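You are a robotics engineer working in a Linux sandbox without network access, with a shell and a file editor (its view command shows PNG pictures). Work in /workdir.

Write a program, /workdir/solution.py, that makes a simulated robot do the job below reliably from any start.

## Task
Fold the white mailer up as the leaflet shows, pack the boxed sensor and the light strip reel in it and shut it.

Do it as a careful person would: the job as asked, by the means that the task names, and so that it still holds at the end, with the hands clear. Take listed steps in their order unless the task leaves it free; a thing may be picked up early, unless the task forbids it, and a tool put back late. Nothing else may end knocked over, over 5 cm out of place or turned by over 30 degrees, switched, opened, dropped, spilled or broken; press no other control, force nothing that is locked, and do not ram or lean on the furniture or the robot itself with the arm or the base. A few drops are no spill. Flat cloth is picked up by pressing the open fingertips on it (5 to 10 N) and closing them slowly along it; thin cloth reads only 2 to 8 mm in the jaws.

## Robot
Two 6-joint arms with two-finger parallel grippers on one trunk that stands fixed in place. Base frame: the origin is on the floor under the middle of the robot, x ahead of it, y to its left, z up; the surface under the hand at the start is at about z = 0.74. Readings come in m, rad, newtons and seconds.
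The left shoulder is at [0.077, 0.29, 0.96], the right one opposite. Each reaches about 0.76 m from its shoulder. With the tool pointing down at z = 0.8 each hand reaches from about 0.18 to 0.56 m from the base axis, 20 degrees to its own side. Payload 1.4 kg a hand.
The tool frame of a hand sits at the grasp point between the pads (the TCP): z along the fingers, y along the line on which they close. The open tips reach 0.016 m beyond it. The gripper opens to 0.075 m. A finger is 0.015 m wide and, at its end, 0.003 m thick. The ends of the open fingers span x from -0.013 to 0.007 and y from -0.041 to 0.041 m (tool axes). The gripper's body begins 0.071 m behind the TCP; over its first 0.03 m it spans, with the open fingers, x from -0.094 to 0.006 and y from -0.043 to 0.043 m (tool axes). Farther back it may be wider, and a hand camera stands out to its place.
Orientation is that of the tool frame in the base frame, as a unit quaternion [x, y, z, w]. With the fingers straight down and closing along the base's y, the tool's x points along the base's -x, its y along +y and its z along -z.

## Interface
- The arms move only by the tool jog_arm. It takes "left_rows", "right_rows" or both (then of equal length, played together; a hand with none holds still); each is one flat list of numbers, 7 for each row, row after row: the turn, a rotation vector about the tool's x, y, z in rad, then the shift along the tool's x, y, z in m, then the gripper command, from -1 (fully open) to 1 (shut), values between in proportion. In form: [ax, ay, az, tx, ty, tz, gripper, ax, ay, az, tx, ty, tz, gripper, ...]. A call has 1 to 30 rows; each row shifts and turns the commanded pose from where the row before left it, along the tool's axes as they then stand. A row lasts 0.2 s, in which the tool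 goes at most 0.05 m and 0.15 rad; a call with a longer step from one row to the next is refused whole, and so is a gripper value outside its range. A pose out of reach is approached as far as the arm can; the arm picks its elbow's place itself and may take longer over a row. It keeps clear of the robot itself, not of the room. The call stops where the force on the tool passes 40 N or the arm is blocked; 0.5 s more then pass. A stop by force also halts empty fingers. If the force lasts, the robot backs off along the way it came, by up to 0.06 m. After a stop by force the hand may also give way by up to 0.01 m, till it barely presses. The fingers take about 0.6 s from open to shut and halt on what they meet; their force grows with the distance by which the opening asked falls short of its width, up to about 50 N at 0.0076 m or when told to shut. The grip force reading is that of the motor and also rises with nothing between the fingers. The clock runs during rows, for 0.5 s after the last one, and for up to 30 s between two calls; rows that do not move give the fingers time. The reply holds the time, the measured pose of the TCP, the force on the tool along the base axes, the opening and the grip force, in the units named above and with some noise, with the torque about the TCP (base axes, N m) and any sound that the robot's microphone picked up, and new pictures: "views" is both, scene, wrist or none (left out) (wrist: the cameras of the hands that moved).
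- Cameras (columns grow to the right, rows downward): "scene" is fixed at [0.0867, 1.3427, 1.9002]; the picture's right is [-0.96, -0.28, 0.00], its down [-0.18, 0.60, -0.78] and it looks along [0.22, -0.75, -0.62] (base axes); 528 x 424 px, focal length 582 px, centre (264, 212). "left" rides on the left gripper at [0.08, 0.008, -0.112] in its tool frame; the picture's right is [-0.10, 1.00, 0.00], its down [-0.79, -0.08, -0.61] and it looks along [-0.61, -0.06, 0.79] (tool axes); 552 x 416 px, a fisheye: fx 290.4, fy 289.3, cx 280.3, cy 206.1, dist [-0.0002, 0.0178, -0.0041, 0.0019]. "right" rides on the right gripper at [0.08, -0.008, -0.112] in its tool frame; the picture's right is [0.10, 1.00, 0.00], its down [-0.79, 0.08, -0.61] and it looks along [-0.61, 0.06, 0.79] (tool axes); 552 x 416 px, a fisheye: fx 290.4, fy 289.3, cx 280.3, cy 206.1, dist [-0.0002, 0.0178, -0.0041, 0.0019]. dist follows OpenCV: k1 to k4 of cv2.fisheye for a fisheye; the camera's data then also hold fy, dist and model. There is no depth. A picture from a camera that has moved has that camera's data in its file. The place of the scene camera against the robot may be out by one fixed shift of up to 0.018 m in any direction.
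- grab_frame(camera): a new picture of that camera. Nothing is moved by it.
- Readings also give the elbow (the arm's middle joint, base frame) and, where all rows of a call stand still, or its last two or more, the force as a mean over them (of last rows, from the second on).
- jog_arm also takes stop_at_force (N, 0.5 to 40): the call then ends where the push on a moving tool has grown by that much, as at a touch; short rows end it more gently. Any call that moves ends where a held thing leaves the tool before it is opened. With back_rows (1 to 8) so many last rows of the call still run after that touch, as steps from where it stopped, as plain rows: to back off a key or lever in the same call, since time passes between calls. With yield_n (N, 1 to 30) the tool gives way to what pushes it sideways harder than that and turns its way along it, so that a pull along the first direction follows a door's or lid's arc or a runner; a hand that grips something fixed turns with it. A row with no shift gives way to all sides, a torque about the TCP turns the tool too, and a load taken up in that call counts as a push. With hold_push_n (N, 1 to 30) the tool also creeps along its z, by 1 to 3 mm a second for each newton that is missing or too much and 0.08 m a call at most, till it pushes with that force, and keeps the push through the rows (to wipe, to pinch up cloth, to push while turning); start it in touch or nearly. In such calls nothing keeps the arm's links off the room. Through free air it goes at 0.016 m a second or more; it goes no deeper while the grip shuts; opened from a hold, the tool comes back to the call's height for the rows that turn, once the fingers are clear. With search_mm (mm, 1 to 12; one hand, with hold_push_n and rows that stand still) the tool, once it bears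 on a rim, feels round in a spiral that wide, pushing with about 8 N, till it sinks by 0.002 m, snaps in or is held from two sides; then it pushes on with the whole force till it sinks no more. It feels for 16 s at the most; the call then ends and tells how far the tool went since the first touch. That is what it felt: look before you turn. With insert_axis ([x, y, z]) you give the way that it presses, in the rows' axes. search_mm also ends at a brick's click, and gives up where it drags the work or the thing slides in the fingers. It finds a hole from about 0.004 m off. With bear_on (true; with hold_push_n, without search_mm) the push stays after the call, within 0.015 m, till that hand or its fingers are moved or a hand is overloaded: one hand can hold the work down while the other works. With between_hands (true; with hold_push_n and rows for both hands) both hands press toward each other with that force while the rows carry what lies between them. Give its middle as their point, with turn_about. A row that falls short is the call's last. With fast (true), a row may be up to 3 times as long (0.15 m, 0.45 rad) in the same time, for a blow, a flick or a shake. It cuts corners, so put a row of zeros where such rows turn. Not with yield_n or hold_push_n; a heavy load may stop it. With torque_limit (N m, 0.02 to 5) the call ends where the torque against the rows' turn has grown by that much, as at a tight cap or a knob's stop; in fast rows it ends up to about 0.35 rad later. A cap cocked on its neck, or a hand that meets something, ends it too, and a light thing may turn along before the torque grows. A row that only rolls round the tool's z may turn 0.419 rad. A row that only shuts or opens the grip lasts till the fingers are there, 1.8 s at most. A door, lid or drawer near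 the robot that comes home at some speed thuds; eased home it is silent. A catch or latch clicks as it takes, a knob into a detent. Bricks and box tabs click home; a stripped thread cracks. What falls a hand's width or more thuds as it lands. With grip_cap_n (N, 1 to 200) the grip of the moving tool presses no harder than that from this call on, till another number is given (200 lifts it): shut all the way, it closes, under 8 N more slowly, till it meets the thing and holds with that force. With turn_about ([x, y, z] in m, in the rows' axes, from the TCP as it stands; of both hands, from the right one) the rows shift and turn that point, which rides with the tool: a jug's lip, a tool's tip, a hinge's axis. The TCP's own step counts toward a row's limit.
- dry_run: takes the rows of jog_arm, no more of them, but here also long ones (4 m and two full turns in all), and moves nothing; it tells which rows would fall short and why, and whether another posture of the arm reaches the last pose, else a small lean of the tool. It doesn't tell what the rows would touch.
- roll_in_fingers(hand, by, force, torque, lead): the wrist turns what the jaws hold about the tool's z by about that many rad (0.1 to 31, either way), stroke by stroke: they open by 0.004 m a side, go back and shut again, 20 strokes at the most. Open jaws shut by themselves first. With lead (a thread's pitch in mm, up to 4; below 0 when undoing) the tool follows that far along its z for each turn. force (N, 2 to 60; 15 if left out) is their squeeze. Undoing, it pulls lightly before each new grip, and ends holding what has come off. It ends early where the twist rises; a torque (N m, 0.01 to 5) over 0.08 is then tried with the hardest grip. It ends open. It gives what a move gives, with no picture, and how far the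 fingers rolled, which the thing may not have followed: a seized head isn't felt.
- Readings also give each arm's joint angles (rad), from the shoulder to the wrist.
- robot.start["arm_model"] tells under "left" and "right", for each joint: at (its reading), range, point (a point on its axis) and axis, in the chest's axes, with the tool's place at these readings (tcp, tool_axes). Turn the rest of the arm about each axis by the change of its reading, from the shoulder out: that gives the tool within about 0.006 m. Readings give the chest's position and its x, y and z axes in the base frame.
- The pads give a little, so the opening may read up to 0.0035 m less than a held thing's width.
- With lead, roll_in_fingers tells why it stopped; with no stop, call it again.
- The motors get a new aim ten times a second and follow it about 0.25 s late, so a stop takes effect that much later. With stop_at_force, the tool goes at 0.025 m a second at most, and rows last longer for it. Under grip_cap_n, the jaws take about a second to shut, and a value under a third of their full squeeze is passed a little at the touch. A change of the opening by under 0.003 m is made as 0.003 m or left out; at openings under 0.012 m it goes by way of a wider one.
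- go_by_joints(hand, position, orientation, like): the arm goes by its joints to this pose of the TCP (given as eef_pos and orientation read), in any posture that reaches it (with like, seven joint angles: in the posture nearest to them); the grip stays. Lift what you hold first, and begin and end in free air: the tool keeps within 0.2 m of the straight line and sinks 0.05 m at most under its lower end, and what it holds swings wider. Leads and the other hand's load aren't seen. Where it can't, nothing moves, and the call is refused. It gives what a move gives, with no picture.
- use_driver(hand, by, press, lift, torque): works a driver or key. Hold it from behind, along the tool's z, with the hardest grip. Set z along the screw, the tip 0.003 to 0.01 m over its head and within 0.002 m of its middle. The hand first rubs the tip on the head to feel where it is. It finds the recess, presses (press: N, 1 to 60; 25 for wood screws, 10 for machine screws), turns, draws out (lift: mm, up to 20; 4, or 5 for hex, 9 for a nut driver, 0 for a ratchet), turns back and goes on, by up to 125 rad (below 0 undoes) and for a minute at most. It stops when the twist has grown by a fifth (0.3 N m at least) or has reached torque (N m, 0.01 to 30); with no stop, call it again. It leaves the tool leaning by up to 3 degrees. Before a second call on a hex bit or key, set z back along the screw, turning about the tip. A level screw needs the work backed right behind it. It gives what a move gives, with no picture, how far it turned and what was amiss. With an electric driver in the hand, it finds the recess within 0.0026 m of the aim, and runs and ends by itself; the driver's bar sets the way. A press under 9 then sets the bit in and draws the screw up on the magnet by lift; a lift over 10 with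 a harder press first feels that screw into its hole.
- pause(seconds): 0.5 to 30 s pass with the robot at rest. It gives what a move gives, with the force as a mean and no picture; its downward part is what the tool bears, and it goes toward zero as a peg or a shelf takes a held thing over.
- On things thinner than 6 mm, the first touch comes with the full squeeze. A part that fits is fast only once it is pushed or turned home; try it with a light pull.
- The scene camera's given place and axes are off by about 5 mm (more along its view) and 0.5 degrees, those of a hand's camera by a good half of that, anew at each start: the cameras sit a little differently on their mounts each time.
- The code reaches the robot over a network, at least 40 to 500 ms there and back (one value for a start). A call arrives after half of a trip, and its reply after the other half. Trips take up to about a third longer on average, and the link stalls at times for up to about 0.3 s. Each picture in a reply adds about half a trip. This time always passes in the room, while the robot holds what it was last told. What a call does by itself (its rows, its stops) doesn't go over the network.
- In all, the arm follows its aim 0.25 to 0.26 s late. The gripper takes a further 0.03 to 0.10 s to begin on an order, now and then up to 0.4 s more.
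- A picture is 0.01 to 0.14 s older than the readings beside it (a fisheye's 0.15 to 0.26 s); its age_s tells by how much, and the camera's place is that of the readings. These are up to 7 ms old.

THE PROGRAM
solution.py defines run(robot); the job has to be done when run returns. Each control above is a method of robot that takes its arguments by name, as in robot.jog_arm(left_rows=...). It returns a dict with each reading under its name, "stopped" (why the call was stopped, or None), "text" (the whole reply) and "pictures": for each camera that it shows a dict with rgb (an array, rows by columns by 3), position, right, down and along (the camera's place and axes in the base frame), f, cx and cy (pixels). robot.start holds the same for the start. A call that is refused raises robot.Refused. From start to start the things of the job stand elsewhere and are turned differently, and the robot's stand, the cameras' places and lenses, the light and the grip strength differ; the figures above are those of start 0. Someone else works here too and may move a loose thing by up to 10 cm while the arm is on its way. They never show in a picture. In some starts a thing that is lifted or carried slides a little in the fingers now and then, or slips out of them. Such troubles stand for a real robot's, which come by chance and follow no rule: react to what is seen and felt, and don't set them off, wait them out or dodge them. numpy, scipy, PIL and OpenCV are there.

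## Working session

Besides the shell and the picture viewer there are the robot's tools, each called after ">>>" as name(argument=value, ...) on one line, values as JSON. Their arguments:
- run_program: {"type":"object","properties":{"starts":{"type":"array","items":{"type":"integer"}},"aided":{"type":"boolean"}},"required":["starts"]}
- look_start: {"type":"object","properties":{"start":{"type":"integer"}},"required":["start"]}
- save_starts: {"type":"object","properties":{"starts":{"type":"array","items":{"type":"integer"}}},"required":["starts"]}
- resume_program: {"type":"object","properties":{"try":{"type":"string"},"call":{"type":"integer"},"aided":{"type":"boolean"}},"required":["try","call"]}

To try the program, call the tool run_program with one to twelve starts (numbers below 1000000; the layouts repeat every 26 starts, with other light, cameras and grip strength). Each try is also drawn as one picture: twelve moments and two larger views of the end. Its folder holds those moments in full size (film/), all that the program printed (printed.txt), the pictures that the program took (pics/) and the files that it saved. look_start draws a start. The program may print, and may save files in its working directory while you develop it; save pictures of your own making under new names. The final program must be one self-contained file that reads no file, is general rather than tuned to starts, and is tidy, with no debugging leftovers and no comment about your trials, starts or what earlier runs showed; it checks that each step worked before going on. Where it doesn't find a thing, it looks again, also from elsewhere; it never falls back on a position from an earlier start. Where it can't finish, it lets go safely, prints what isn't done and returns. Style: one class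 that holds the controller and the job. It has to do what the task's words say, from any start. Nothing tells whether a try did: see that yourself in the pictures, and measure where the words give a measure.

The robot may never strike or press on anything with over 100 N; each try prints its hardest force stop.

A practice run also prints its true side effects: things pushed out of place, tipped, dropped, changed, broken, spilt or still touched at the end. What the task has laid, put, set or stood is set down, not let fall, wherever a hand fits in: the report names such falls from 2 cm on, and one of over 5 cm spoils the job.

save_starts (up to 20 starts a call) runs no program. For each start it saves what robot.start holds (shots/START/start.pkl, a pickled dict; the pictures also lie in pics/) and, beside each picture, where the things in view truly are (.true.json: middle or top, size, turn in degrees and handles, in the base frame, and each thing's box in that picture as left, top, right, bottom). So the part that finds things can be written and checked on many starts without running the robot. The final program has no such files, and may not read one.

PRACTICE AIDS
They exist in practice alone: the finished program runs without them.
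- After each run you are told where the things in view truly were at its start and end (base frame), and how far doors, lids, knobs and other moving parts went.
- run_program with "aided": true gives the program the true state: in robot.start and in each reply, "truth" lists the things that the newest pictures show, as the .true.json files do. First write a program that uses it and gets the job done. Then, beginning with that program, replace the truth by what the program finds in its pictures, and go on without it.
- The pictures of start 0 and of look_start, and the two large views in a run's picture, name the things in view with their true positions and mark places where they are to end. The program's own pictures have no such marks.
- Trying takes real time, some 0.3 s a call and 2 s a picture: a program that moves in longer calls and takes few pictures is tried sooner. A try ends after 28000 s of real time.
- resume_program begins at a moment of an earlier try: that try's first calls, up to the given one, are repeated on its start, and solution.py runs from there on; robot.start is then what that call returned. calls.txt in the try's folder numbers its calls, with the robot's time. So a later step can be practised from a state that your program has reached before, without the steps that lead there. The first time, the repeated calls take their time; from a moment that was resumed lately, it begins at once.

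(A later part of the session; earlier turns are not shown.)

```bash
cd /workdir; cat dev/mock.py; cat dev/mk.sh; cat src/z_dev.py; cat src/g_run.py
```

```text
"""kinematic stand-in with clearance checks. usage: mock.py START | mock.py ckTIME"""
import pickle,json,sys,os,io,contextlib,numpy as np,glob,inspect,warnings
from scipy.spatial import cKDTree, Delaunay
warnings.simplefilter('ignore')
os.chdir('/tmp')
G={}; exec(compile(open('/workdir/solution.py').read(),'solution.py','exec'),G); globals().update({k:v for k,v in G.items() if not k.startswith('__')})
arg=sys.argv[1] if len(sys.argv)>1 else '11'
cache={}
def cloud(gap):
    g=int(gap/8)*8
    if g not in cache:
        P=[]
        for part in hand_parts(g):
            d=part[:,None]+(part[None]-part[:,None])*np.linspace(0,1,9)[:,None,None,None]; P.append(d.reshape(-1,3))
        P=np.vstack(P); cache[g]=P[np.unique(np.round(P/5),axis=0,return_index=True)[1]]
    return cache[g]
FL=np.argwhere(LABELS[::3,::3]>=0)*3; FK=LABELS[FL[:,0],FL[:,1]]; FP=np.c_[FL-300,0*FK]
rep={}
def body(s,tcp,R,gap):
    q=inverse(s,tcp,R)[0]; P=forward(s,q)[2]; w=tcp+R@[-44,0,-166.3]
    links=np.vstack([np.linspace(P[2],P[3],8),np.linspace(P[3],w,3)])
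    return cloud(gap)@R.T+tcp,links
def check(j,s,others):
    fr=[f for f in inspect.stack(0) if f.filename=='solution.py' and f.function not in('order','plan','move','settle','play','follow','<dictcomp>','run','hover','f','let_go','back_out')][0]
    key='%s:%d %s'%(fr.function,fr.lineno,HAND[s][0]); tcp,R=j.aim[s]; C,L=body(s,tcp,R,j.jaws[s]); far=C[cloud(j.jaws[s])[:,2]<-12]
    C2,L2=body(-s,*j.aim[-s],j.jaws[-s]); T=cKDTree(C2)
    rots,sh=place_panels(j.state); W=np.einsum('nij,nj->ni',rots[FK],FP)+sh[FK]; up=W[:,2]>748
    A=np.vstack([C,L]); r=np.r_[np.zeros(len(C)),np.full(len(L),35)]
    trunk=(np.linalg.norm(np.maximum(np.c_[A[:,0]-155,abs(A[:,1])-450,A[:,2]-860],0),axis=1)-r).min()
    v=dict(ik=inverse(s,tcp,R)[1]*100,table=far[:,2].min()-740,trunk=trunk,hand=min(T.query(C)[0].min(),T.query(L)[0].min()-35,cKDTree(L2).query(C)[0].min()-35,cKDTree(L2).query(L)[0].min()-70))
    tc,Rc=others[:2]; Cc,Lc=body(s,tc,Rc,j.jaws[s]); A=np.vstack([Cc,Lc])
    v['cmdtrunk']=(np.linalg.norm(np.maximum(np.c_[A[:,0]-155,abs(A[:,1])-450,A[:,2]-860],0),axis=1)-np.r_[np.zeros(len(Cc)),np.full(len(Lc),35)]).min()
    v['cmdik']=inverse(s,tc,Rc)[1]*100
    Cd,Ld=body(-s,*j.command[-s],j.jaws[-s]); v['cmdhand']=min(T.query(Cc)[0].min(),cKDTree(Cd).query(Cc)[0].min(),cKDTree(Ld).query(Lc)[0].min()-70)
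    if up.any():
        d,i=cKDTree(W[up]).query(far)
        for k in set(FK[up][i[d<8]]): v[SHORT[PANELS[k]]]=d[FK[up][i]==k].min()
    for k,x in v.items():
        if x<dict(ik=8,table=6,trunk=15,hand=20,cmdtrunk=15,cmdhand=15,cmdik=1).get(k,6): rep.setdefault(key,{})[k]=min(x,rep.get(key,{}).get(k,99))
L0=[i for i,l in enumerate(open('/workdir/solution.py')) if l.startswith('def exp')][0]
class Robot:
    class Refused(Exception): pass
    def __init__(s):
        s.start=pickle.load(open('/workdir/shots/%s/start.pkl'%(11 if arg[:2]=='ck' else arg),'rb')); s.s=dict(s.start); s.s['text']='heard: click'; s.s['stopped']=None
        if arg[:2]=='ck':
            f=max(glob.glob('/workdir/ck/%s*'%arg[2:]),key=os.path.getmtime); s.start['t']=float(f[12:].split('_')[0]); s.start['left_eef_pos']=[float(f[12:-4].split('_')[1]),0,1]
    def sync(s):
        j=s.j
        for h in HAND:
            q=inverse(h,*j.aim[h])[0]; p,R=forward(h,q-j.joint_error(h,q,j.rising[h],j.state))[:2]
            s.s[HAND[h]+'_eef_pos']=list(p/1000); s.s[HAND[h]+'_orientation']=list(Rotation.from_matrix(R).as_quat()); s.s[HAND[h]+'_finger_gap']=max(j.jaws[h],8*(j.jaws[h]==0))/1000
        return dict(s.s)
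    def jog_arm(s,**k):
        assert len({len(v) for n,v in k.items() if 'rows' in n})==1
        for h in HAND.values():
            if h+'_rows' in k: r=np.reshape(k[h+'_rows'],(-1,7)); assert 0<len(r)<=30 and abs(r[:,6]).max()<=1
        s.s['t']+=0.7+0.2*len(r); return s.sync()
    def go_by_joints(s,**k): return s.pause(seconds=0.5)
    def pause(s,seconds): return s.sync()
    def grab_frame(s,camera): return dict(s.s)
r=Robot(); Dev=G['Dev']; rt=Dev.order
def rows_to(j,s,q,g):
    o=rt(j,s,q,g); check(j,s,o); return o
TH={t['name']:t for c in('scene','left','right') for t in json.load(open('/workdir/shots/%s/pics/000_%s.true.json'%(11 if arg[:2]=='ck' else arg,c)))['things']}
def survey(j,rise):
    m=TH['white mailer']; V=[MailerJob.make_view(j,s,r.start['pictures'][HAND[s]]) for s in HAND]
    j.hover({s:(*j.in_base((330,s*170,300),tool(0,20)),75) for s in HAND}); j.state[:3]=m['centre'][0]*1000,m['centre'][1]*1000,wrapped(np.radians(m['yaw']+90))
    j.table_edge=[284,336,224,220,264,316,244,324,212,212,216,228,284,308,236,324,220,196,224,292,212,232,348,208,176,200][int(arg)]
    j.items={n:np.array([TH[k]['centre'][0]*1000,TH[k]['centre'][1]*1000,np.radians((TH[k]['yaw']+90)%180-90)*(n=='sensor')]) for n,k in(('sensor','boxed sensor'),('reel','light strip reel'))}
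    return True
def look(j,s,spans={},**k): return True
def stage(j,name=''): rep['== %s t=%.0f %s'%(name,r.s['t'],j.state[:2].round())]={}
Dev.take_view=lambda j,s:None; Dev.spot=lambda j,n,v,f=0:(j.items[n].copy(),1); Dev.holds=lambda *a:True; Dev.note=lambda *a,**k:None; Dev.settle=lambda j,s,p,axes=None,jaws=None,tolerance=0,stride=35.:j.move(s,p,axes,(0,0,0),jaws,stride); Dev.order=rows_to; Dev.survey=survey; Dev.look=look; Dev.peek=lambda *a,**k:None; Dev.ck=stage; G['MOCK']=True
Dev.side_closed=lambda j,s:setattr(j,"clicks",1) or True
buf=io.StringIO()
try:
    with contextlib.redirect_stdout(buf):
        j=Dev(r); r.j=j; j.reading=r.sync(); G['exp'](j)
finally:
    for k,v in rep.items(): print(k,' '.join('%s=%.0f'%x for x in v.items()))
    print('mock t=%.0f'%r.s['t'])
#!/bin/bash
cd /workdir; cat - > /tmp/exp.py; cat src/a_head.py src/b_core.py src/c_job.py src/d_fold.py src/e_lid.py src/f_pack.py src/g_run.py src/z_dev.py /tmp/exp.py > solution.py; [ "$1" = - ] || python3 dev/mock.py "$@"

import pickle, os, glob, traceback
np.set_printoptions(precision=1, suppress=True, linewidth=200)
TRUE={'front':'front wall','back':'back wall','lid':'lid','tuck':'tuck flap'}; SHORT={'front':'F','back':'B','lid':'LID','tuck':'TUCK'}
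for _s in HAND:
    for _n,_t,_k in (('front ear','front ear','fe'),('back ear','back ear','be'),('outer','outer wall','o'),('top','wall top','t'),('inner','inner wall','i'),('wing','lid wing','w')):
        TRUE[_n,_s]=HAND[_s]+' '+_t; SHORT[_n,_s]=HAND[_s][0].upper()+_k
class Spy:
    def __init__(s,r,j): s.r=r; s.j=j; s.start=r.start; s.Refused=r.Refused
    def __getattr__(s,n):
        def f(**k):
            o=getattr(s.r,n)(**k); s.j.calls+=1; s.j.soak(o)
            if n=='jog_arm':
                x=[l for l in o['text'].split('\n') if l and not l.startswith(('left_','right_','t:','chest','pictures','stops so')) and 'joints allow' not in l]
                if x or o['stopped']: print('   !!',s.j.calls,str(x)[:170])
            return o
        return f
class Dev(MailerJob):
    def __init__(s,robot):
        s.calls=0; s.truth={}; s.shots=[]; s.fresh=set(); s.quiet=False; s.trace=0; s.peeks=True; s.said={}; s.lastck=-9; s.stop_at=None
        super().__init__(Spy(robot,s))
        if robot.start['t']>0:
            key=lambda f:(round(abs(float(f[12:].split('_')[0])-robot.start['t'])*0.01+abs(float(f[12:-4].split('_')[1])-robot.start['left_eef_pos'][0]),3),-os.path.getmtime(f))
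            s.__dict__.update(pickle.load(open(min(glob.glob('/workdir/ck/*.pkl'),key=key),'rb'))); s.quiet=False; s.lastck=s.calls
            for h in list(s.locked): s.lock(h)
        s.soak(robot.start)
    def soak(s,r):
        for t in r.get('truth',[]) or []:
            n=t['name'].replace('white mailer ',''); s.truth[n]=t; s.fresh.add(n)
        seen={t['name'].replace('white mailer ',''):t for t in r.get('truth',[]) or []}
        for w in('front','back'):
            for h in HAND:
                e=seen.get(TRUE[w+' ear',h])
                if e and TRUE[w] not in seen and 'white mailer' in s.truth:
                    x=np.array(e['axis'])*h*(1 if w=='back' else -1); d=np.radians(s.truth['white mailer']['yaw']+90)
                    s.truth[TRUE[w]]=dict(s.truth.get(TRUE[w],{}),now=np.degrees(np.arctan2(x[2],(x[0]*np.cos(d)+x[1]*np.sin(d))*(1 if w=='back' else -1)))); s.fresh.add(TRUE[w])
    def ck(s,name=''):
        if s.calls==s.lastck: print('==',name); return
        s.reading=s.robot.pause(seconds=0.5); s.lastck=s.calls
        pickle.dump({k:v for k,v in s.__dict__.items() if not callable(v) and k not in('robot','reading','shots','trace','peeks','quiet','stop_at','lastck','said')},open('/workdir/ck/%.2f_%.4f.pkl'%(s.reading['t'],s.reading['left_eef_pos'][0]),'wb'))
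        print('== CK',name,s.calls,s.reading['t'])
    def make_view(s,h,pic):
        s.shots.append(dict(cam=HAND[h],pic=pic,tag=str(s.calls),read={k:v for k,v in s.reading.items() if k not in('pictures','truth')},truth=dict(s.truth),fresh=set(s.fresh),state=s.state.copy(),cov=s.cov.copy(),rising={k:v.copy() for k,v in s.rising.items()},white=dict(s.white),touched=s.touched))
        return super().make_view(h,pic)
    def peek(s,*cams,tag='peek'):
        s.fresh=set()
        for c in cams:
            p=s.robot.grab_frame(camera=HAND.get(c,c))['pictures'][HAND.get(c,c)]
            if c in HAND: w=dict(s.white); s.make_view(c,p); s.white=w
            else: s.shots.append(dict(cam=c,pic=p,tag=str(s.calls)))
        s.show(tag)
    def show(s,tag=''):
        m=s.truth.get('white mailer'); a=[]
        for p,n in TRUE.items():
            e=s.angle(p); t=s.truth[n]['now'] if n in s.fresh else None
            if t is not None:
                bad=tag!='peek' and abs(t-e)>4.5
                if bad or abs(t-s.said.get(p,0))>2.5: a.append('%s=%d'%(SHORT[p],round(t))+('(%d)!'%round(e) if bad else '')); s.said[p]=t
            elif not m and abs(e-s.said.get(p,0))>3.5 and tag!='peek': a.append('%s~%d'%(SHORT[p],round(e))); s.said[p]=e
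        err=''
        if m and 'white mailer' in s.fresh:
            h=s.frame()[1]; err='d %s %.1f'%(np.round((np.array(m['centre'])*1000-s.frame()[0])@h+[0,3,0])[:2].astype(int),(m['yaw']+90-np.degrees(s.state[2])+180)%360-180)+(' tilt %d'%m['tilt'] if m['tilt'] else '')
        print('  #%d'%(len(s.shots)-1),tag,' '.join(a),'| %.0f %.0f %.1f'%(*s.state[:2],np.degrees(s.state[2])),err)
    def look(s,h,spans={},widely=False):
        s.fresh=set(); ok=super().look(h,spans,widely); s.shots[-1].update(spans=spans,ok=ok,after=s.state.copy())
        s.show(HAND[h][0].upper()+('look' if ok else 'LOOKFAIL')); return ok
    def note(s,tag,*v,peek=None,trace=None,side=None,seen=None):
        if seen is not None: s.seen=seen; return
        if s.quiet or (trace and not s.trace): return
        if trace and s.trace==3: side,trace=trace,None
        if trace and s.trace>1: s.fresh=set(); [s.robot.grab_frame(camera=c) for c in ('scene',HAND[-trace])]; tag=' '.join('%s=%d'%(SHORT[p],round(s.truth[n]['now'])) for p,n in TRUE.items() if n in s.fresh and abs(s.truth[n]['now']-s.angle(p))>3); m=s.truth['white mailer']; v=(*v,s.felt(trace),((np.array(m['centre'])*1000-s.frame()[0])@s.frame()[1])[:2],m['yaw'])
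        if side and s.truth: s.robot.grab_frame(camera=HAND[side]); v=(*v,[s.truth.get(TRUE[p,side],{}).get('now',0) for p in ('outer','top','inner','back ear','front ear')]+[s.truth['back wall']['now']])
        print('  ',tag,*[np.round(x*1.,2) if np.ndim(x)==0 else np.round(x,1) for x in v])
        if peek is not None and s.peeks and s.truth: s.peek(peek)
    def say(s,h): print('  ',HAND[h][0],s.where(h),'F',np.array(s.reading[HAND[h]+'_force'])@s.frame()[1],'g%.1f'%s.gap(h))
def _stage(n):
    def f(s,*a):
        name=n+(str(a) if a else '').replace(',','')
        s.ck(name)
        assert name!=s.stop_at
        return getattr(MailerJob,n)(s,*a)
    f.nick=n; setattr(Dev,n,f)
for _n in('make_room','fold_front','start_sides','fold_back','fold_ears','fold_side','roll_side','pack','fold_flaps','close_lid'): _stage(_n)
def rest(j,first=''):
    real=j.attempt; on=[not first]
    def attempt(step,spans,*a):
        name=step.__name__ if step.__name__!='f' else step.nick
        on[0]|=name+''.join(map(str,a))==first
        if on[0]: real(step,spans,*a)
    j.attempt=attempt
    j.fold(); j.fill(); j.shut(); j.retire()
def run(robot):
    import sys
    out=sys.stdout
    if SILENT: sys.stdout=open('log.txt','w',buffering=1)
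    j=Dev(robot); end='DONE'
    try: exp(j)
    except AssertionError: end='ASSERT'
    except Unfinished as e: end='UNFINISHED %s'%e; j.peek('scene',1,-1)
    except Exception: end=traceback.format_exc()[-600:]
    finally:
        pickle.dump(j.shots,open('shots.pkl','wb')); print(end)
        if SILENT: sys.stdout=out; print(end,'| looks failed',sum(not x.get('ok',True) for x in j.shots))
SILENT=False

    # ---------------------------------------------------------------- the job

    def prepare(self):
        """Finds everything and clears the room that the blank needs."""
        if not any(self.survey(rise) for rise in (0, 50, -40)):
            raise Unfinished("the flat mailer is not to be seen")
        self.note("table", self.table_edge, self.table_end, *self.items.values())
        for name in ITEMS:
            self.make_room(name)

    def attempt(self, step, spans, *arguments):
        """Does a step. If it goes wrong, draws back, seeks the angles of the panels that it bends, and begins it again."""
        for _ in range(2):
            try:
                return step(*arguments)
            except (Unfinished, self.robot.Refused) as trouble:
                print(f"Looking again because {trouble}.")
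            self.retire()
            self.doubt(POSE, [15, 15, 0.1])
            self.overview(spans)
        return step(*arguments)

    def fold(self):
        self.attempt(self.fold_front, {"front": (0, 110), ("front ear", -1): (-55, 45)})
        self.attempt(self.start_sides, {("inner", s): (0, 45) for s in HAND})
        self.attempt(self.fold_back, {"back": (0, 110), ("wing", 1): (-30, 50)})
        for s in -1, 1:
            self.attempt(self.fold_ears, {"back": (40, 110), ("back ear", s): (-10, 110), ("front ear", s): (-55, 110)}, s)
        for s in -1, 1:
            self.attempt(self.fold_side, {("outer", s): (0, 95)}, s)

    def fill(self):
        for name in ITEMS:
            self.attempt(self.pack, {}, name)

    def shut(self):
        for s in HAND:
            self.attempt(self.fold_flaps, {"lid": (-35, 35), "tuck": (0, 100), ("wing", s): (-30, 110)}, s)
        self.attempt(self.close_lid, {"lid": (-20, 92)})

    def retire(self):
        """Lets go of everything and takes both hands out of the way."""
        for s in HAND:
            with suppress(Bumped):
                self.move(s, self.where(s), force=(0, 0, 0), rest=0)
                self.set_jaws(s, min(max(self.gap(s) + 20, self.jaws[s]), 75))
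            with suppress(Bumped):
                if self.where(s)[2] < 170:
                    self.back_out(s, 55)
                    self.let_go(s, np.clip(130 - self.where(s)[2], 10, 90))
        for s in HAND:
            with suppress(Bumped):
                self.hover({s: self.aside(s)})

    def work(self):
        steps = [("finding the things", self.prepare), ("folding the mailer", self.fold), ("packing it", self.fill), ("shutting it", self.shut)]
        try:
            while steps:
                steps[0][1]()
                steps.pop(0)
        except (Unfinished, self.robot.Refused) as trouble:
            print(f"Stopped because {trouble}. Not done: {', '.join(name for name, _ in steps)}.")
        self.retire()


def run(robot):
    MailerJob(robot).work()
```

```bash
cd /workdir; cat src/b_core.py
```

```text
class Unfinished(Exception):
    """A step of the job could not be done."""


class Bumped(Unfinished):
    """A move was stopped by what a hand met."""


class MailerJob:
    def __init__(self, robot):
        self.robot = robot
        self.reading = robot.start
        self.state = np.zeros(STATE_SIZE)
        self.state[:2] = 420, 0
        self.cov = np.diag(np.r_[300, 300, 3, np.full(len(PANELS) - 1, 0.003), ARM_SPREAD, ARM_SPREAD] ** 2)
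        self.last_posture = {s: np.zeros(6) for s in HAND}
        self.white = {s: None for s in HAND}
        self.table_edge, self.table_end = TRUNK_FRONT, 1000.0
        self.items, self.packed, self.locked, self.clicks = {}, set(), set(), 0
        self.loose = {ANGLE[panel] for panel in PANELS[1:]}
        self.command = {s: self.read_pose(s) for s in HAND}
        self.aim = dict(self.command)
        self.lag = {s: LAG.copy() for s in HAND}
        self.rising = {s: np.zeros(6, int) for s in HAND}
        self.load = {s: np.zeros(3) for s in HAND}
        self.point = {s: TIP for s in HAND}
        self.jaws = {s: 75.0 for s in HAND}
        self.strayed = set()
        self.touched = False

    # ---------------------------------------------------------------- where things are

    def read_pose(self, s):
        return (np.array(self.reading[HAND[s] + "_eef_pos"]) * 1000,
                Rotation.from_quat(self.reading[HAND[s] + "_orientation"]).as_matrix())

    def read_joints(self, s):
        return inverse(s, *self.read_pose(s))[0]

    def gap(self, s):
        return self.reading[HAND[s] + "_finger_gap"] * 1000

    def nearness(self, s, q):
        """How much of what was learnt at the last posture still holds at this one."""
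        return np.exp(-np.linalg.norm(q - self.last_posture[s]) / 0.6)

    def error_basis(self, s, q):
        """Change of the true joint angles with the first entries of the arm's state."""
        tcp, axes, points, joints = forward(s, q)
        levers = np.cross(joints, tcp + axes @ [-30, 0, -110] - points)[:, 2]
        motion = np.r_[np.cross(joints, [400, 0, TABLE] - points).T / 300, joints.T]
        stand = np.linalg.solve(motion.T @ motion + 1e-3 * np.eye(6), motion.T) / [300, 300, 300, 1, 1, 1]
        return np.c_[np.eye(6), self.nearness(s, q) * np.eye(6), np.diag(levers), stand]

    def joint_error(self, s, q, rising, state):
        """True less read joint angles."""
        return self.error_basis(s, q) @ state[ARM[s] + JOINTS] - BACKLASH * (2 * rising - 1)

    def arrive(self, s, q):
        """Carries the share of the joint errors that depends on the posture over to a new one."""
        keep, local = 0.9 * self.nearness(s, q), ARM[s] + WOBBLE
        self.state[local] *= keep
        self.cov[local, :] *= keep
        self.cov[:, local] *= keep
        self.doubt(local, ARM_SPREAD[WOBBLE] * np.sqrt(1 - keep ** 2))
        self.last_posture[s] = q

    def learn(self, rows, misses, noise):
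        """Kalman update with measurements that depend on the state by these rows."""
        gain = self.cov @ rows.T @ np.linalg.inv(rows @ self.cov @ rows.T + noise ** 2 * np.eye(len(rows)))
        self.state += gain @ misses
        self.cov = self.cov - gain @ rows @ self.cov

    def true_arm(self, s):
        q = self.read_joints(s)
        return forward(s, q + self.joint_error(s, q, self.rising[s], self.state))

    def frame(self):
        """Origin and axes of the mailer frame."""
        return np.array([self.state[0], self.state[1], TABLE]), turn(self.state[2] * Z)

    def where(self, s):
        """The hand's working point in the mailer frame."""
        tcp, axes = self.true_arm(s)[:2]
        origin, heading = self.frame()
        return (tcp + axes @ self.point[s] - origin) @ heading

    def angle(self, panel):
        return np.degrees(self.state[ANGLE[panel]])

    def doubt(self, indices, spread):
        """Makes parts of the state less certain."""
        self.cov[indices, indices] += np.square(spread)

    def forget(self, indices, values, spread):
        """Starts parts of the state afresh."""
        self.state[indices] = values
        self.cov[indices, :] = self.cov[:, indices] = 0
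        self.doubt(indices, spread)

    # ---------------------------------------------------------------- seeing

    def take_view(self, s):
        """A picture of a hand's camera, split into white, green and brown, with the arm's posture."""
        picture = self.robot.grab_frame(camera=HAND[s])["pictures"][HAND[s]]
        return self.make_view(s, picture)

    def make_view(self, s, picture):
        rgb = picture["rgb"].astype(np.float32)
        tcp, axes = self.read_pose(s)
        left, _, right = np.linalg.svd(np.c_[picture["right"], picture["down"], picture["along"]])
        q = self.read_joints(s)
        view = dict(s=s, picture=picture, q=q, rising=self.rising[s].copy(), gap=self.gap(s),
                    eye=(np.array(picture["position"]) * 1000 - tcp) @ axes, axes=axes.T @ left @ right)
        lens, eye, camera = self.camera(view, self.state)[:3]
        hidden = np.zeros(rgb.shape[:2], np.uint8)
        for hand in HAND:
            tcp, axes = self.true_arm(hand)[:2]
            for part in hand_parts(self.gap(hand))[:5 if hand == s else None]:
                corners = part @ axes.T + tcp
                if ((corners - eye) @ camera[:, 2]).max() > 20:
                    outline = project(lens, eye, camera, (corners[:, None] + corners).reshape(-1, 3) / 2)
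                    cv2.fillConvexPoly(hidden, cv2.convexHull(np.round(outline).astype(np.int32)), 1)
        hidden = cv2.dilate(hidden, np.ones((15, 15), np.uint8))
        hidden[:3] = hidden[-3:] = hidden[:, :3] = hidden[:, -3:] = 1
        smooth = cv2.GaussianBlur(rgb, (0, 0), 1.5)
        table = (smooth[..., 1] > 1.25 * smooth[..., 0]) & (smooth[..., 1] > 0.98 * smooth[..., 2]) & (hidden == 0)
        if self.white[s] is None:
            bright = smooth.min(2) > 0.75 * np.percentile(smooth.min(2), 99)
            self.white[s] = unit(np.median(smooth[bright], axis=0))
        green = np.median(smooth[table], axis=0) if table.sum() > 500 else 160 * self.white[s] * [0.68, 1.04, 0.9]
        level = green[1] / self.white[s][1]
        colours = np.array([self.white[s] * 2 * level, green, self.white[s] * level * [1.5, 1.15, 0.75]])
        mix = cv2.GaussianBlur((rgb @ np.linalg.inv(colours)).astype(np.float32), (0, 0), 0.8)
        view.update(rgb=smooth / (self.white[s] * 2 * level), hidden=hidden.astype(np.float32),
                    white=mix[..., 0].copy(), green=mix[..., 1].copy(), brown=mix[..., 2].copy())
        return view

    def camera(self, view, state):
        """Lens, place and axes of a view's camera, the tool's axes and place, and the arm's joint axes."""
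        s, picture = view["s"], view["picture"]
        tcp, axes, points, joints = forward(s, view["q"] + self.joint_error(s, view["q"], view["rising"], state))
        mount, optics = state[ARM[s] + MOUNT], state[ARM[s] + LENS]
        lens = dict(dist=picture["dist"], focus=np.array([picture["f"], picture["fy"]]) * (1 + optics[0]),
                    centre=[picture["cx"], picture["cy"]] + optics[1:])
        return lens, tcp + axes @ (view["eye"] + mount[:3]), axes @ turn(mount[3:]) @ view["axes"], axes, tcp, points, joints

    def expected_edges(self, view, state):
        """The mailer's outline against the table and its visible brown cut edges, as the state has them."""
        lens, eye, camera = self.camera(view, state)[:3]
        rots, shifts = place_panels(state)
        own = rots[EDGE_PANEL]
        points = np.einsum("nij,nj->ni", own, EDGE_POINT) + shifts[EDGE_PANEL]
        outward, face = np.einsum("nij,nj->ni", own, EDGE_NORMAL), own[:, :, 2]
        along, sight = np.cross(face, outward), unit(points - eye)
        across = unit(np.cross(along, sight))
        across *= np.where((across * outward).sum(1) < 0, -1, 1)[:, None]
        border = points + across * CARD / 2 * np.where(EDGE_CUT, abs((across * face).sum(1)), 1)[:, None]
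        seen = nearest_card(rots, shifts, eye, points) > 1 - 4 / np.linalg.norm(points - eye, axis=1)
        seen &= abs((along * sight).sum(1)) < 0.93
        free = np.isinf(nearest_card(rots, shifts, eye, np.vstack([border + 2 * across, border + 5 * across])))
        outline = seen & free.reshape(2, -1).all(0) & (sight[:, 2] < -0.15)
        outline &= (eye[0] - self.table_edge) * sight[:, 2] < (eye[2] - TABLE) * sight[:, 0]
        rim = seen & EDGE_CUT & ((outward * sight).sum(1) < -0.3)
        rim &= nearest_card(rots, shifts, eye, points + 4 * outward) > 1 - 4 / np.linalg.norm(points - eye, axis=1)
        index = np.r_[np.flatnonzero(outline), np.flatnonzero(rim)]
        points = np.vstack([border[outline], points[rim]])
        pixels, ahead, aside = project(lens, eye, camera, points + np.array([0 * points, along[index], across[index]]))
        tangent = unit(ahead - pixels)
        normal = tangent[:, ::-1] * [1, -1]
        scale = ((aside - pixels) * normal).sum(1)
        keep = pick(view["hidden"], pixels[None])[0] < 0.5 if len(index) else np.zeros(0, bool)
        edges = dict(point=points, pixel=pixels, tangent=tangent, normal=normal * np.sign(scale)[:, None], scale=abs(scale),
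                     across=across[index], panel=EDGE_PANEL[index], rim=np.arange(len(index)) >= outline.sum())
        return {key: value[keep] for key, value in edges.items()}

    @staticmethod
    def edge_response(view, edges, reach):
        """How much the picture looks like each edge, at half pixel steps across it."""
        steps = np.arange(-2 * reach - 10, 2 * reach + 11) / 2
        pixels = edges["pixel"][:, None] + steps[:, None] * edges["normal"][:, None]
        along = [pixels + k * edges["tangent"][:, None] for k in (-2, 0, 2)]
        green, brown, white = (sum(pick(view[key], p) for p in along) / 3 for key in ("green", "brown", "white"))
        card = white + 0.7 * brown

        def at(profile, *shifts):
            return sum(profile[:, 10 + k:profile.shape[1] - 10 + k] for k in shifts) / len(shifts)

        table = at(green, 7, 10) / np.maximum(at(green, 7, 10) + at(card, 7, 10), 0.15)
        shaded = (at(card, -3, -5) - at(card, 3, 5)) / (np.maximum(at(card, -4), at(card, -9)) + 0.1).clip(0.25)
        step = np.maximum(at(green, 3, 5) - at(green, -3, -5), 0.6 * shaded * np.clip(4 * table - 2, 0, 1))
        ridge = at(brown, -2, 0, 2) - np.maximum(at(brown, -10), at(brown, 10))
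        response = np.where(edges["rim"][:, None], 1.5 * ridge, step)
        return steps[10:-10], response * (pick(view["hidden"], pixels)[:, 10:-10] < 0.5)

    def edge_jacobian(self, view, state, points, normals, push, panels=None):
        """Change with the state of where points show, along pixel normals; push is its gradient with respect to each point."""
        lens, eye, camera, axes, _, joint_points, joints = self.camera(view, state)
        rows, arm = np.zeros((len(points), STATE_SIZE)), ARM[view["s"]]
        moment = np.cross(points, push)

        def swing(pivots, directions):
            return moment @ directions.T + push @ np.cross(pivots, directions).T

        rows[:, arm + MOUNT] = -np.c_[push @ axes, swing(np.tile(eye, (3, 1)), axes.T)]
        rows[:, arm + LENS] = np.c_[((project(lens, eye, camera, points) - lens["centre"]) * normals).sum(1), normals]
        if panels is not None:
            rots, shifts = place_panels(state)
            creases = np.einsum("kij,kj->ki", rots, CREASE)
            creases[0] = Z
            rows[:, :2] = push[:, :2]
            rows[:, 2:2 + len(PANELS)] = swing(np.einsum("kij,kj->ki", rots, PIVOT) + shifts, creases) * MOVED_BY[panels]
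            rows[:, arm + JOINTS] = -swing(joint_points, joints) @ self.error_basis(view["s"], view["q"])
        return rows

    def fit(self, view, start, reaches=(14, 9, 6, 4, 3)):
        """Fits the state to a view. Gives the state, its covariance, and the edges with whether each was found."""
        state, cov = start.copy(), self.cov
        scale = np.sqrt(np.diag(self.cov))
        prior = np.linalg.inv(self.cov / np.outer(scale, scale))
        for reach in reaches:
            edges = self.expected_edges(view, state)
            edges["found"] = np.zeros(len(edges["rim"]), bool)
            if len(edges["rim"]) < 10:
                break
            steps, response = self.edge_response(view, edges, reach)
            best = np.clip((response * (1 - 0.4 * (steps / reach) ** 2)).argmax(1), 1, len(steps) - 2)
            before, peak, after = (response[np.arange(len(best)), best + k] for k in (-1, 0, 1))
            offset = steps[best] + np.clip(0.25 * (before - after) / np.minimum(before - 2 * peak + after, -1e-6), -0.5, 0.5)
            valid = (peak > 0.25) & (abs(offset) < reach - 0.4)
            rows = scale * self.edge_jacobian(view, state, edges["point"], edges["normal"],
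                                              edges["across"] * edges["scale"][:, None], edges["panel"])
            noise = np.hypot(1.0, 0.8 * edges["scale"]) * max(1, reach / 4)
            miss = offset
            for tolerance in (reach / 2, reach / 3, reach / 4):
                weight = valid / (1 + (miss / max(tolerance, 0.8)) ** 2) / noise ** 2
                information = prior + rows.T @ (rows * weight[:, None])
                change = np.linalg.solve(information, rows.T @ (weight * offset) + prior @ ((self.state - state) / scale))
                miss = offset - rows @ change
            state += change * scale
            cov = np.linalg.inv(information) * np.outer(scale, scale)
            edges["found"] = valid & (abs(miss) < np.maximum(1.3, 0.9 * edges["scale"]))
        return state, cov, edges

    def match(self, view, state):
        """Evidence for a state: the edges that show, less some for those that don't. Edges that coincide count once."""
        edges = self.expected_edges(view, state)
        if not len(edges["rim"]):
            return 0.0
        crowd = np.exp(-cdist(edges["pixel"], edges["pixel"], "sqeuclidean") / 12).sum(1)
        return float(((np.clip(self.edge_response(view, edges, 3)[1].max(1) / 0.5, 0, 1) - 0.4) / crowd).sum())

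    def likely_shifts(self, view, reach=40):
        """The changes of the mailer's pose by which most edges fall on something like them, best first."""
        edges = self.expected_edges(view, self.state)
        if len(edges["rim"]) < 10:
            return []
        rows = self.edge_jacobian(view, self.state, edges["point"], edges["normal"], edges["across"] * edges["scale"][:, None], edges["panel"])
        response = cv2.dilate(np.clip(self.edge_response(view, edges, reach)[1] / 0.5, 0, 1).astype(np.float32), np.ones((1, 9)))
        shifts = np.mgrid[-30:31:3, -30:31:3, -0.18:0.19:0.03].reshape(3, -1).T
        offsets = np.clip(np.round(2 * (shifts @ rows[:, POSE].T + reach)), 0, 4 * reach).astype(int)
        score = response[np.arange(len(rows)), offsets].mean(1) - 0.0015 * np.linalg.norm(shifts * [1, 1, 150], axis=1)
        best = shifts[score.argmax()]
        return [best, shifts[np.where(np.linalg.norm((shifts - best) * [1, 1, 150], axis=1) > 12, score, -1).argmax()]]

    def calibrate_camera(self, views):
        """Finds the open fingertips in some views of one hand, which ties its camera to the tool."""
        view = views[0]
        for side in (1, -1):
            lens, eye, camera, axes, tcp = self.camera(view, self.state)[:5]
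            tip = tcp + axes @ [7, side * (view["gap"] / 2 + 1.5), 15]
            pixel = project(lens, eye, camera, tip)
            grid = pixel + np.stack(np.meshgrid(*[np.arange(-22, 22, 0.25)] * 2), -1)
            patches = []
            for each in views:
                white, green = pick(each["white"], grid), pick(each["green"], grid)
                dark = np.percentile(white[green < 0.25], 10) if (green < 0.25).any() else 0.3
                light = max(np.percentile(white, 97), 0.8)
                patches.append(green * light / (light - dark) + (white - dark) / (light - dark))
            labels = cv2.connectedComponents((np.median(patches, axis=0) < 0.5).astype(np.uint8))[1]
            rooted = labels[-1][labels[-1] > 0]
            if not len(rooted):
                return False
            finger = grid[labels == np.bincount(rooted).argmax()]
            end = finger[finger[:, 1] < finger[:, 1].min() + 3]
            if np.ptp(end[:, 0]) > 12 or end[:, 1].min() < pixel[1] - 21:
                return False
            push = (project(lens, eye, camera, tip + np.eye(3)) - pixel).T
            self.learn(self.edge_jacobian(view, self.state, np.array([tip, tip]), np.eye(2), push), end.mean(0) - pixel, 0.5)
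        return True

    def table_map(self, view, image, height=0.0, pitch=4.0):
        """An image of a view laid onto the table, rows along x from 0 and columns along y from -700; 0 where unseen."""
        xs, ys = np.meshgrid(np.arange(0, 1000, pitch), np.arange(-700, 700, pitch), indexing="ij")
        pixels = project(*self.camera(view, self.state)[:3], np.stack([xs, ys, 0 * xs + TABLE + height], -1))
        return pick(image.astype(np.float32), pixels) * (pick(view["hidden"], pixels) < 0.5)

    def silhouette(self, eye, pose):
        """The part of the table that the mailer hides from an eye, in cells of 4 mm round the middle of its floor."""
        state, hidden = self.state.copy(), np.zeros((171, 171), np.float32)
        state[POSE] = pose
        for rot, shift, outline in zip(*place_panels(state), OUTLINE):
            rays = outline @ rot[:, :2].T + shift - eye
            corners = eye[:2] - pose[:2] + rays[:, :2] * (TABLE - eye[2]) / np.minimum(rays[:, 2:], -40)
            cv2.fillPoly(hidden, [np.int32(np.round((corners[:, ::-1] / 4 + 85) * 16))], 1, shift=4)
        return hidden

    def search_mailer(self, view, swing):
        """Poses, turned by up to swing degrees, at which the mailer as it is folded covers the picture's white best, best first."""
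        card = (view["white"] > 0.45) & (abs(view["green"]) < 0.35)
        evidence, eye = self.table_map(view, card * 1.0 - (view["green"] > 0.45)), self.camera(view, self.state)[1]
        found = []
        for heading in self.state[2] + np.radians(np.arange(-swing, swing, 4)):
            pose = np.r_[self.state[:2], heading]
            for _ in range(2):
                inside = self.silhouette(eye, pose)
                shape = inside - 1.5 * (cv2.dilate(inside, np.ones((11, 11), np.uint8)) - inside)
                score = cv2.filter2D(evidence, -1, shape, borderType=cv2.BORDER_CONSTANT)
                pose = np.r_[4.0 * np.array(np.unravel_index(score.argmax(), score.shape)) - [0, 700], wrapped(heading)]
            found.append((score.max(), *pose))
        peaks = [f for i, f in enumerate(found) if f[0] >= max(found[i - 1][0], found[(i + 1) % len(found)][0])]
        return [np.array(f[1:]) for f in sorted(peaks, reverse=True)[:3]]

    # ---------------------------------------------------------------- moving

    def plan(self, s, places, axes=None, force=None, jaws=None, stride=35.0, swing=0.11):
        """Rows that take the hand's working point through places of the mailer frame.

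        axes, force (that the hand exerts) and jaws are given once or for each place, and change evenly on the way.
        The joints' lag and their give under the force are added to the command.
        """
        places = np.reshape(places, (-1, 3)).astype(float)
        origin, heading = self.frame()
        tcp0, axes0 = self.aim[s]
        count = len(places)
        all_axes = np.broadcast_to(axes0 if axes is None else heading @ axes, (count, 3, 3))
        forces = np.broadcast_to(self.load[s] if force is None else np.asarray(force, float) @ heading.T, (count, 3))
        gaps = np.broadcast_to(self.jaws[s] if jaws is None else jaws, (count,))
        if self.load[s].any() or forces.any():
            self.touched = True
            last = inverse(s, tcp0, axes0)[0]
        else:
            last = inverse(s, *self.true_arm(s)[:2])[0]
        rows, place0 = [], tcp0 + axes0 @ self.point[s]
        for place1, axes1, force1, gap1 in zip(origin + places @ heading.T, all_axes, forces, gaps):
            twist = rotvec(axes0.T @ axes1)
            steps = int(max(1, np.ceil(np.linalg.norm(place1 - place0) / stride), np.ceil(np.linalg.norm(twist) / swing)))
            for part in np.arange(1, steps + 1) / steps:
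                place, tool_axes = place0 + part * (place1 - place0), axes0 @ turn(part * twist)
                self.aim[s] = place - tool_axes @ self.point[s], tool_axes
                q = inverse(s, *self.aim[s])[0]
                moved = abs(q - last) > 0.001
                self.rising[s], last = np.where(moved, q > last, self.rising[s]), np.where(moved, q, last)
                points, joints = forward(s, q)[2:]
                give = np.cross(joints, place - points) @ (self.load[s] + part * (force1 - self.load[s])) / STIFFNESS
                command = q - self.joint_error(s, q, self.rising[s], self.state) + self.lag[s][self.rising[s], range(6)] + give
                rows.append(self.order(s, command, self.jaws[s] + part * (gap1 - self.jaws[s])))
            place0, axes0, self.load[s], self.jaws[s] = place1, axes1, force1.copy(), float(gap1)
        return rows

    def order(self, s, q, gap):
        q = np.clip(q, LIMITS[:, 0] + 0.005, LIMITS[:, 1] - 0.005)
        q[2] = max(q[2], FOREARM_BEND + 0.1)
        return (*forward(s, q)[:2], gap)

    def play(self, orders, rest=1, **options):
        """Takes one or both hands through their commanded poses, then rests.

        A stop puts the commands of both hands back to where they are. If it was only card that left the jaws, they go on.
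        """
        count = max(len(own) for own in orders.values()) + rest
        last = {s: orders[s][-1] if orders.get(s) else (*self.command[s], self.jaws[s]) for s in HAND}
        hands, steps = list(orders), [{s: (orders.get(s, [])[k:] or [last[s]])[0] for s in HAND} for k in range(count)]
        stops = 0
        while steps:
            rows, done = {s: [] for s in hands}, []
            while steps and len(done) < 25:
                moves = {s: (steps[0][s][0] - self.command[s][0], rotvec(self.command[s][1].T @ steps[0][s][1])) for s in hands}
                parts = int(max(max(np.linalg.norm(shift) / 49, np.linalg.norm(twist) / 0.148) for shift, twist in moves.values())) + 1
                for s, (shift, twist) in moves.items():
                    rows[s] += [*twist / parts, *shift @ self.command[s][1] / parts / 1000, 1 - steps[0][s][2] / 37.5]
                    self.command[s] = self.command[s][0] + shift / parts, self.command[s][1] @ turn(twist / parts)
                done.append(steps.pop(0) if parts == 1 else None)
            self.reading = self.robot.jog_arm(**{HAND[s] + "_rows": [float(v) for v in rows[s]] for s in hands}, **options)
            self.clicks += "".join(re.findall(r"heard:.*", self.reading["text"])).count("click")
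            self.strayed |= {s for s in hands if HAND[s] + " hand out of reach" in self.reading["text"]}
            if self.reading["stopped"]:
                self.strayed = set()
                self.command, stops = {s: self.read_pose(s) for s in HAND}, stops + 1
                if "left the tool" not in self.reading["stopped"] or stops > 3:
                    self.aim, self.load = {s: self.true_arm(s)[:2] for s in HAND}, {s: np.zeros(3) for s in HAND}
                    raise Bumped("a hand was stopped on its way")
                row = int(re.search(r"row (\d+)", self.reading["stopped"] + " row 1").group(1))
                hands, steps = list(HAND), [step for step in done[row - 1:] if step] + steps or [last]

    def resync(self, s):
        """After rows that fell short, makes the robot's commanded pose known again. The hand must be in free air."""
        if s in self.strayed:
            tcp, axes = self.read_pose(s)
            with suppress(self.robot.Refused):
                self.reading = self.robot.go_by_joints(hand=HAND[s], position=(tcp / 1000).tolist(),
                                                       orientation=Rotation.from_matrix(axes).as_quat().tolist())
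            self.command[s], self.strayed = (tcp, axes), self.strayed - {s}

    def move(self, s, places, axes=None, force=None, jaws=None, stride=35.0, swing=0.11, rest=1):
        self.play({s: self.plan(s, places, axes, force, jaws, stride, swing)}, rest)

    def hover(self, poses):
        """Takes hands by their joints through free air to poses: place, tool axes and opening."""
        origin, heading = self.frame()
        orders = {}
        for s, (place, axes, gap) in poses.items():
            self.resync(s)
            self.point[s] = TIP
            start, end = inverse(s, *self.aim[s])[0], inverse(s, origin + heading @ (place - axes @ TIP), heading @ axes)[0]
            way = [forward(s, q)[:2] for q in np.linspace(start, end, int(abs(end - start).max() / 0.1) + 2)[1:]]
            orders[s] = self.plan(s, [(tcp + own @ TIP - origin) @ heading for tcp, own in way], [heading.T @ own for _, own in way],
                                  (0, 0, 0), np.linspace(self.jaws[s], gap, len(way) + 1)[1:], stride=45, swing=0.145)
        self.play(orders, rest=2)

    def settle(self, s, place, axes=None, jaws=None, tolerance=1.2, stride=35.0):
        """Moves through free air, then learns the joints' lag from what is missing until the hand is there."""
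        for _ in range(4):
            self.resync(s)
            before = self.read_joints(s)
            self.move(s, place, axes, (0, 0, 0), jaws, stride, rest=2)
            place, axes = np.reshape(place, (-1, 3))[-1], None
            q = self.read_joints(s)
            lag = inverse(s, *self.command[s])[0] - q
            missing = inverse(s, *self.aim[s])[0] - q - self.joint_error(s, q, self.rising[s], self.state)
            for j, up in enumerate(self.rising[s]):
                sign = 2 * up - 1
                if (q[j] - before[j]) * sign > 0.0015:
                    self.lag[s][up, j] += 0.7 * np.clip(lag[j] - self.lag[s][up, j], -0.015, 0.015)
                elif missing[j] * sign > 0.002:
                    self.lag[s][up, j] += 0.002 * sign
            self.lag[s] = np.clip(self.lag[s], LAG - 0.022, LAG + 0.022)
            if np.linalg.norm(self.where(s) - place) < tolerance:
                break

    def set_jaws(self, s, gap, cap=200, rest=3):
        self.jaws[s] = float(gap)
        self.play({s: []}, rest, grip_cap_n=cap)

    def compliance(self, s):
        """How far (mm/N) the working point gives way, in the mailer frame."""
        tcp, axes, points, joints = self.true_arm(s)
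        levers = np.cross(joints, tcp + axes @ self.point[s] - points) @ self.frame()[1]
        return levers.T @ (levers / STIFFNESS[:, None])

    def make_up(self, s, place, extra):
        """The extra force with which the next move makes up for what the working point is short of a place."""
        extra = extra + 0.7 * np.linalg.solve(self.compliance(s) + 0.3 * np.eye(3), place - self.where(s))
        return extra * min(1, 9 / max(np.linalg.norm(extra), 1e-6))

    def follow(self, s, places, axes, forces, jaws=None, finger=0, stride=12.0, within=np.inf):
        """Takes the working point, or one fingertip, through places against a load. Tries up to thrice to get within reach of each."""
        count, extra = len(places), np.zeros(3)
        for place, own, force, gap in zip(places, np.broadcast_to(axes, (count, 3, 3)), np.broadcast_to(forces, (count, 3)),
                                          np.broadcast_to(self.jaws[s] if jaws is None else jaws, count)):
            if finger:
                self.point[s] = TIP + finger * gap / 2 * Y
            for _ in range(3):
                self.move(s, place, own, force + extra, gap, stride, rest=0)
                self.note("follow", place, place - self.where(s), force + extra, trace=s)
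                extra = self.make_up(s, place, extra)
                if np.linalg.norm((place - self.where(s))[:2]) < within:
                    break

    def on_card(self, panel, point, angles={}):
        """Place in the mailer frame of a point given on the flat blank, and the panel's axes (z: its inner face)."""
        state = self.state.copy()
        state[POSE] = 0
        for name, degrees in angles.items():
            state[ANGLE[name]] = np.radians(degrees)
        rot, shift = (each[PANELS.index(panel)] for each in place_panels(state))
        return rot @ point + shift - TABLE * Z, rot
```

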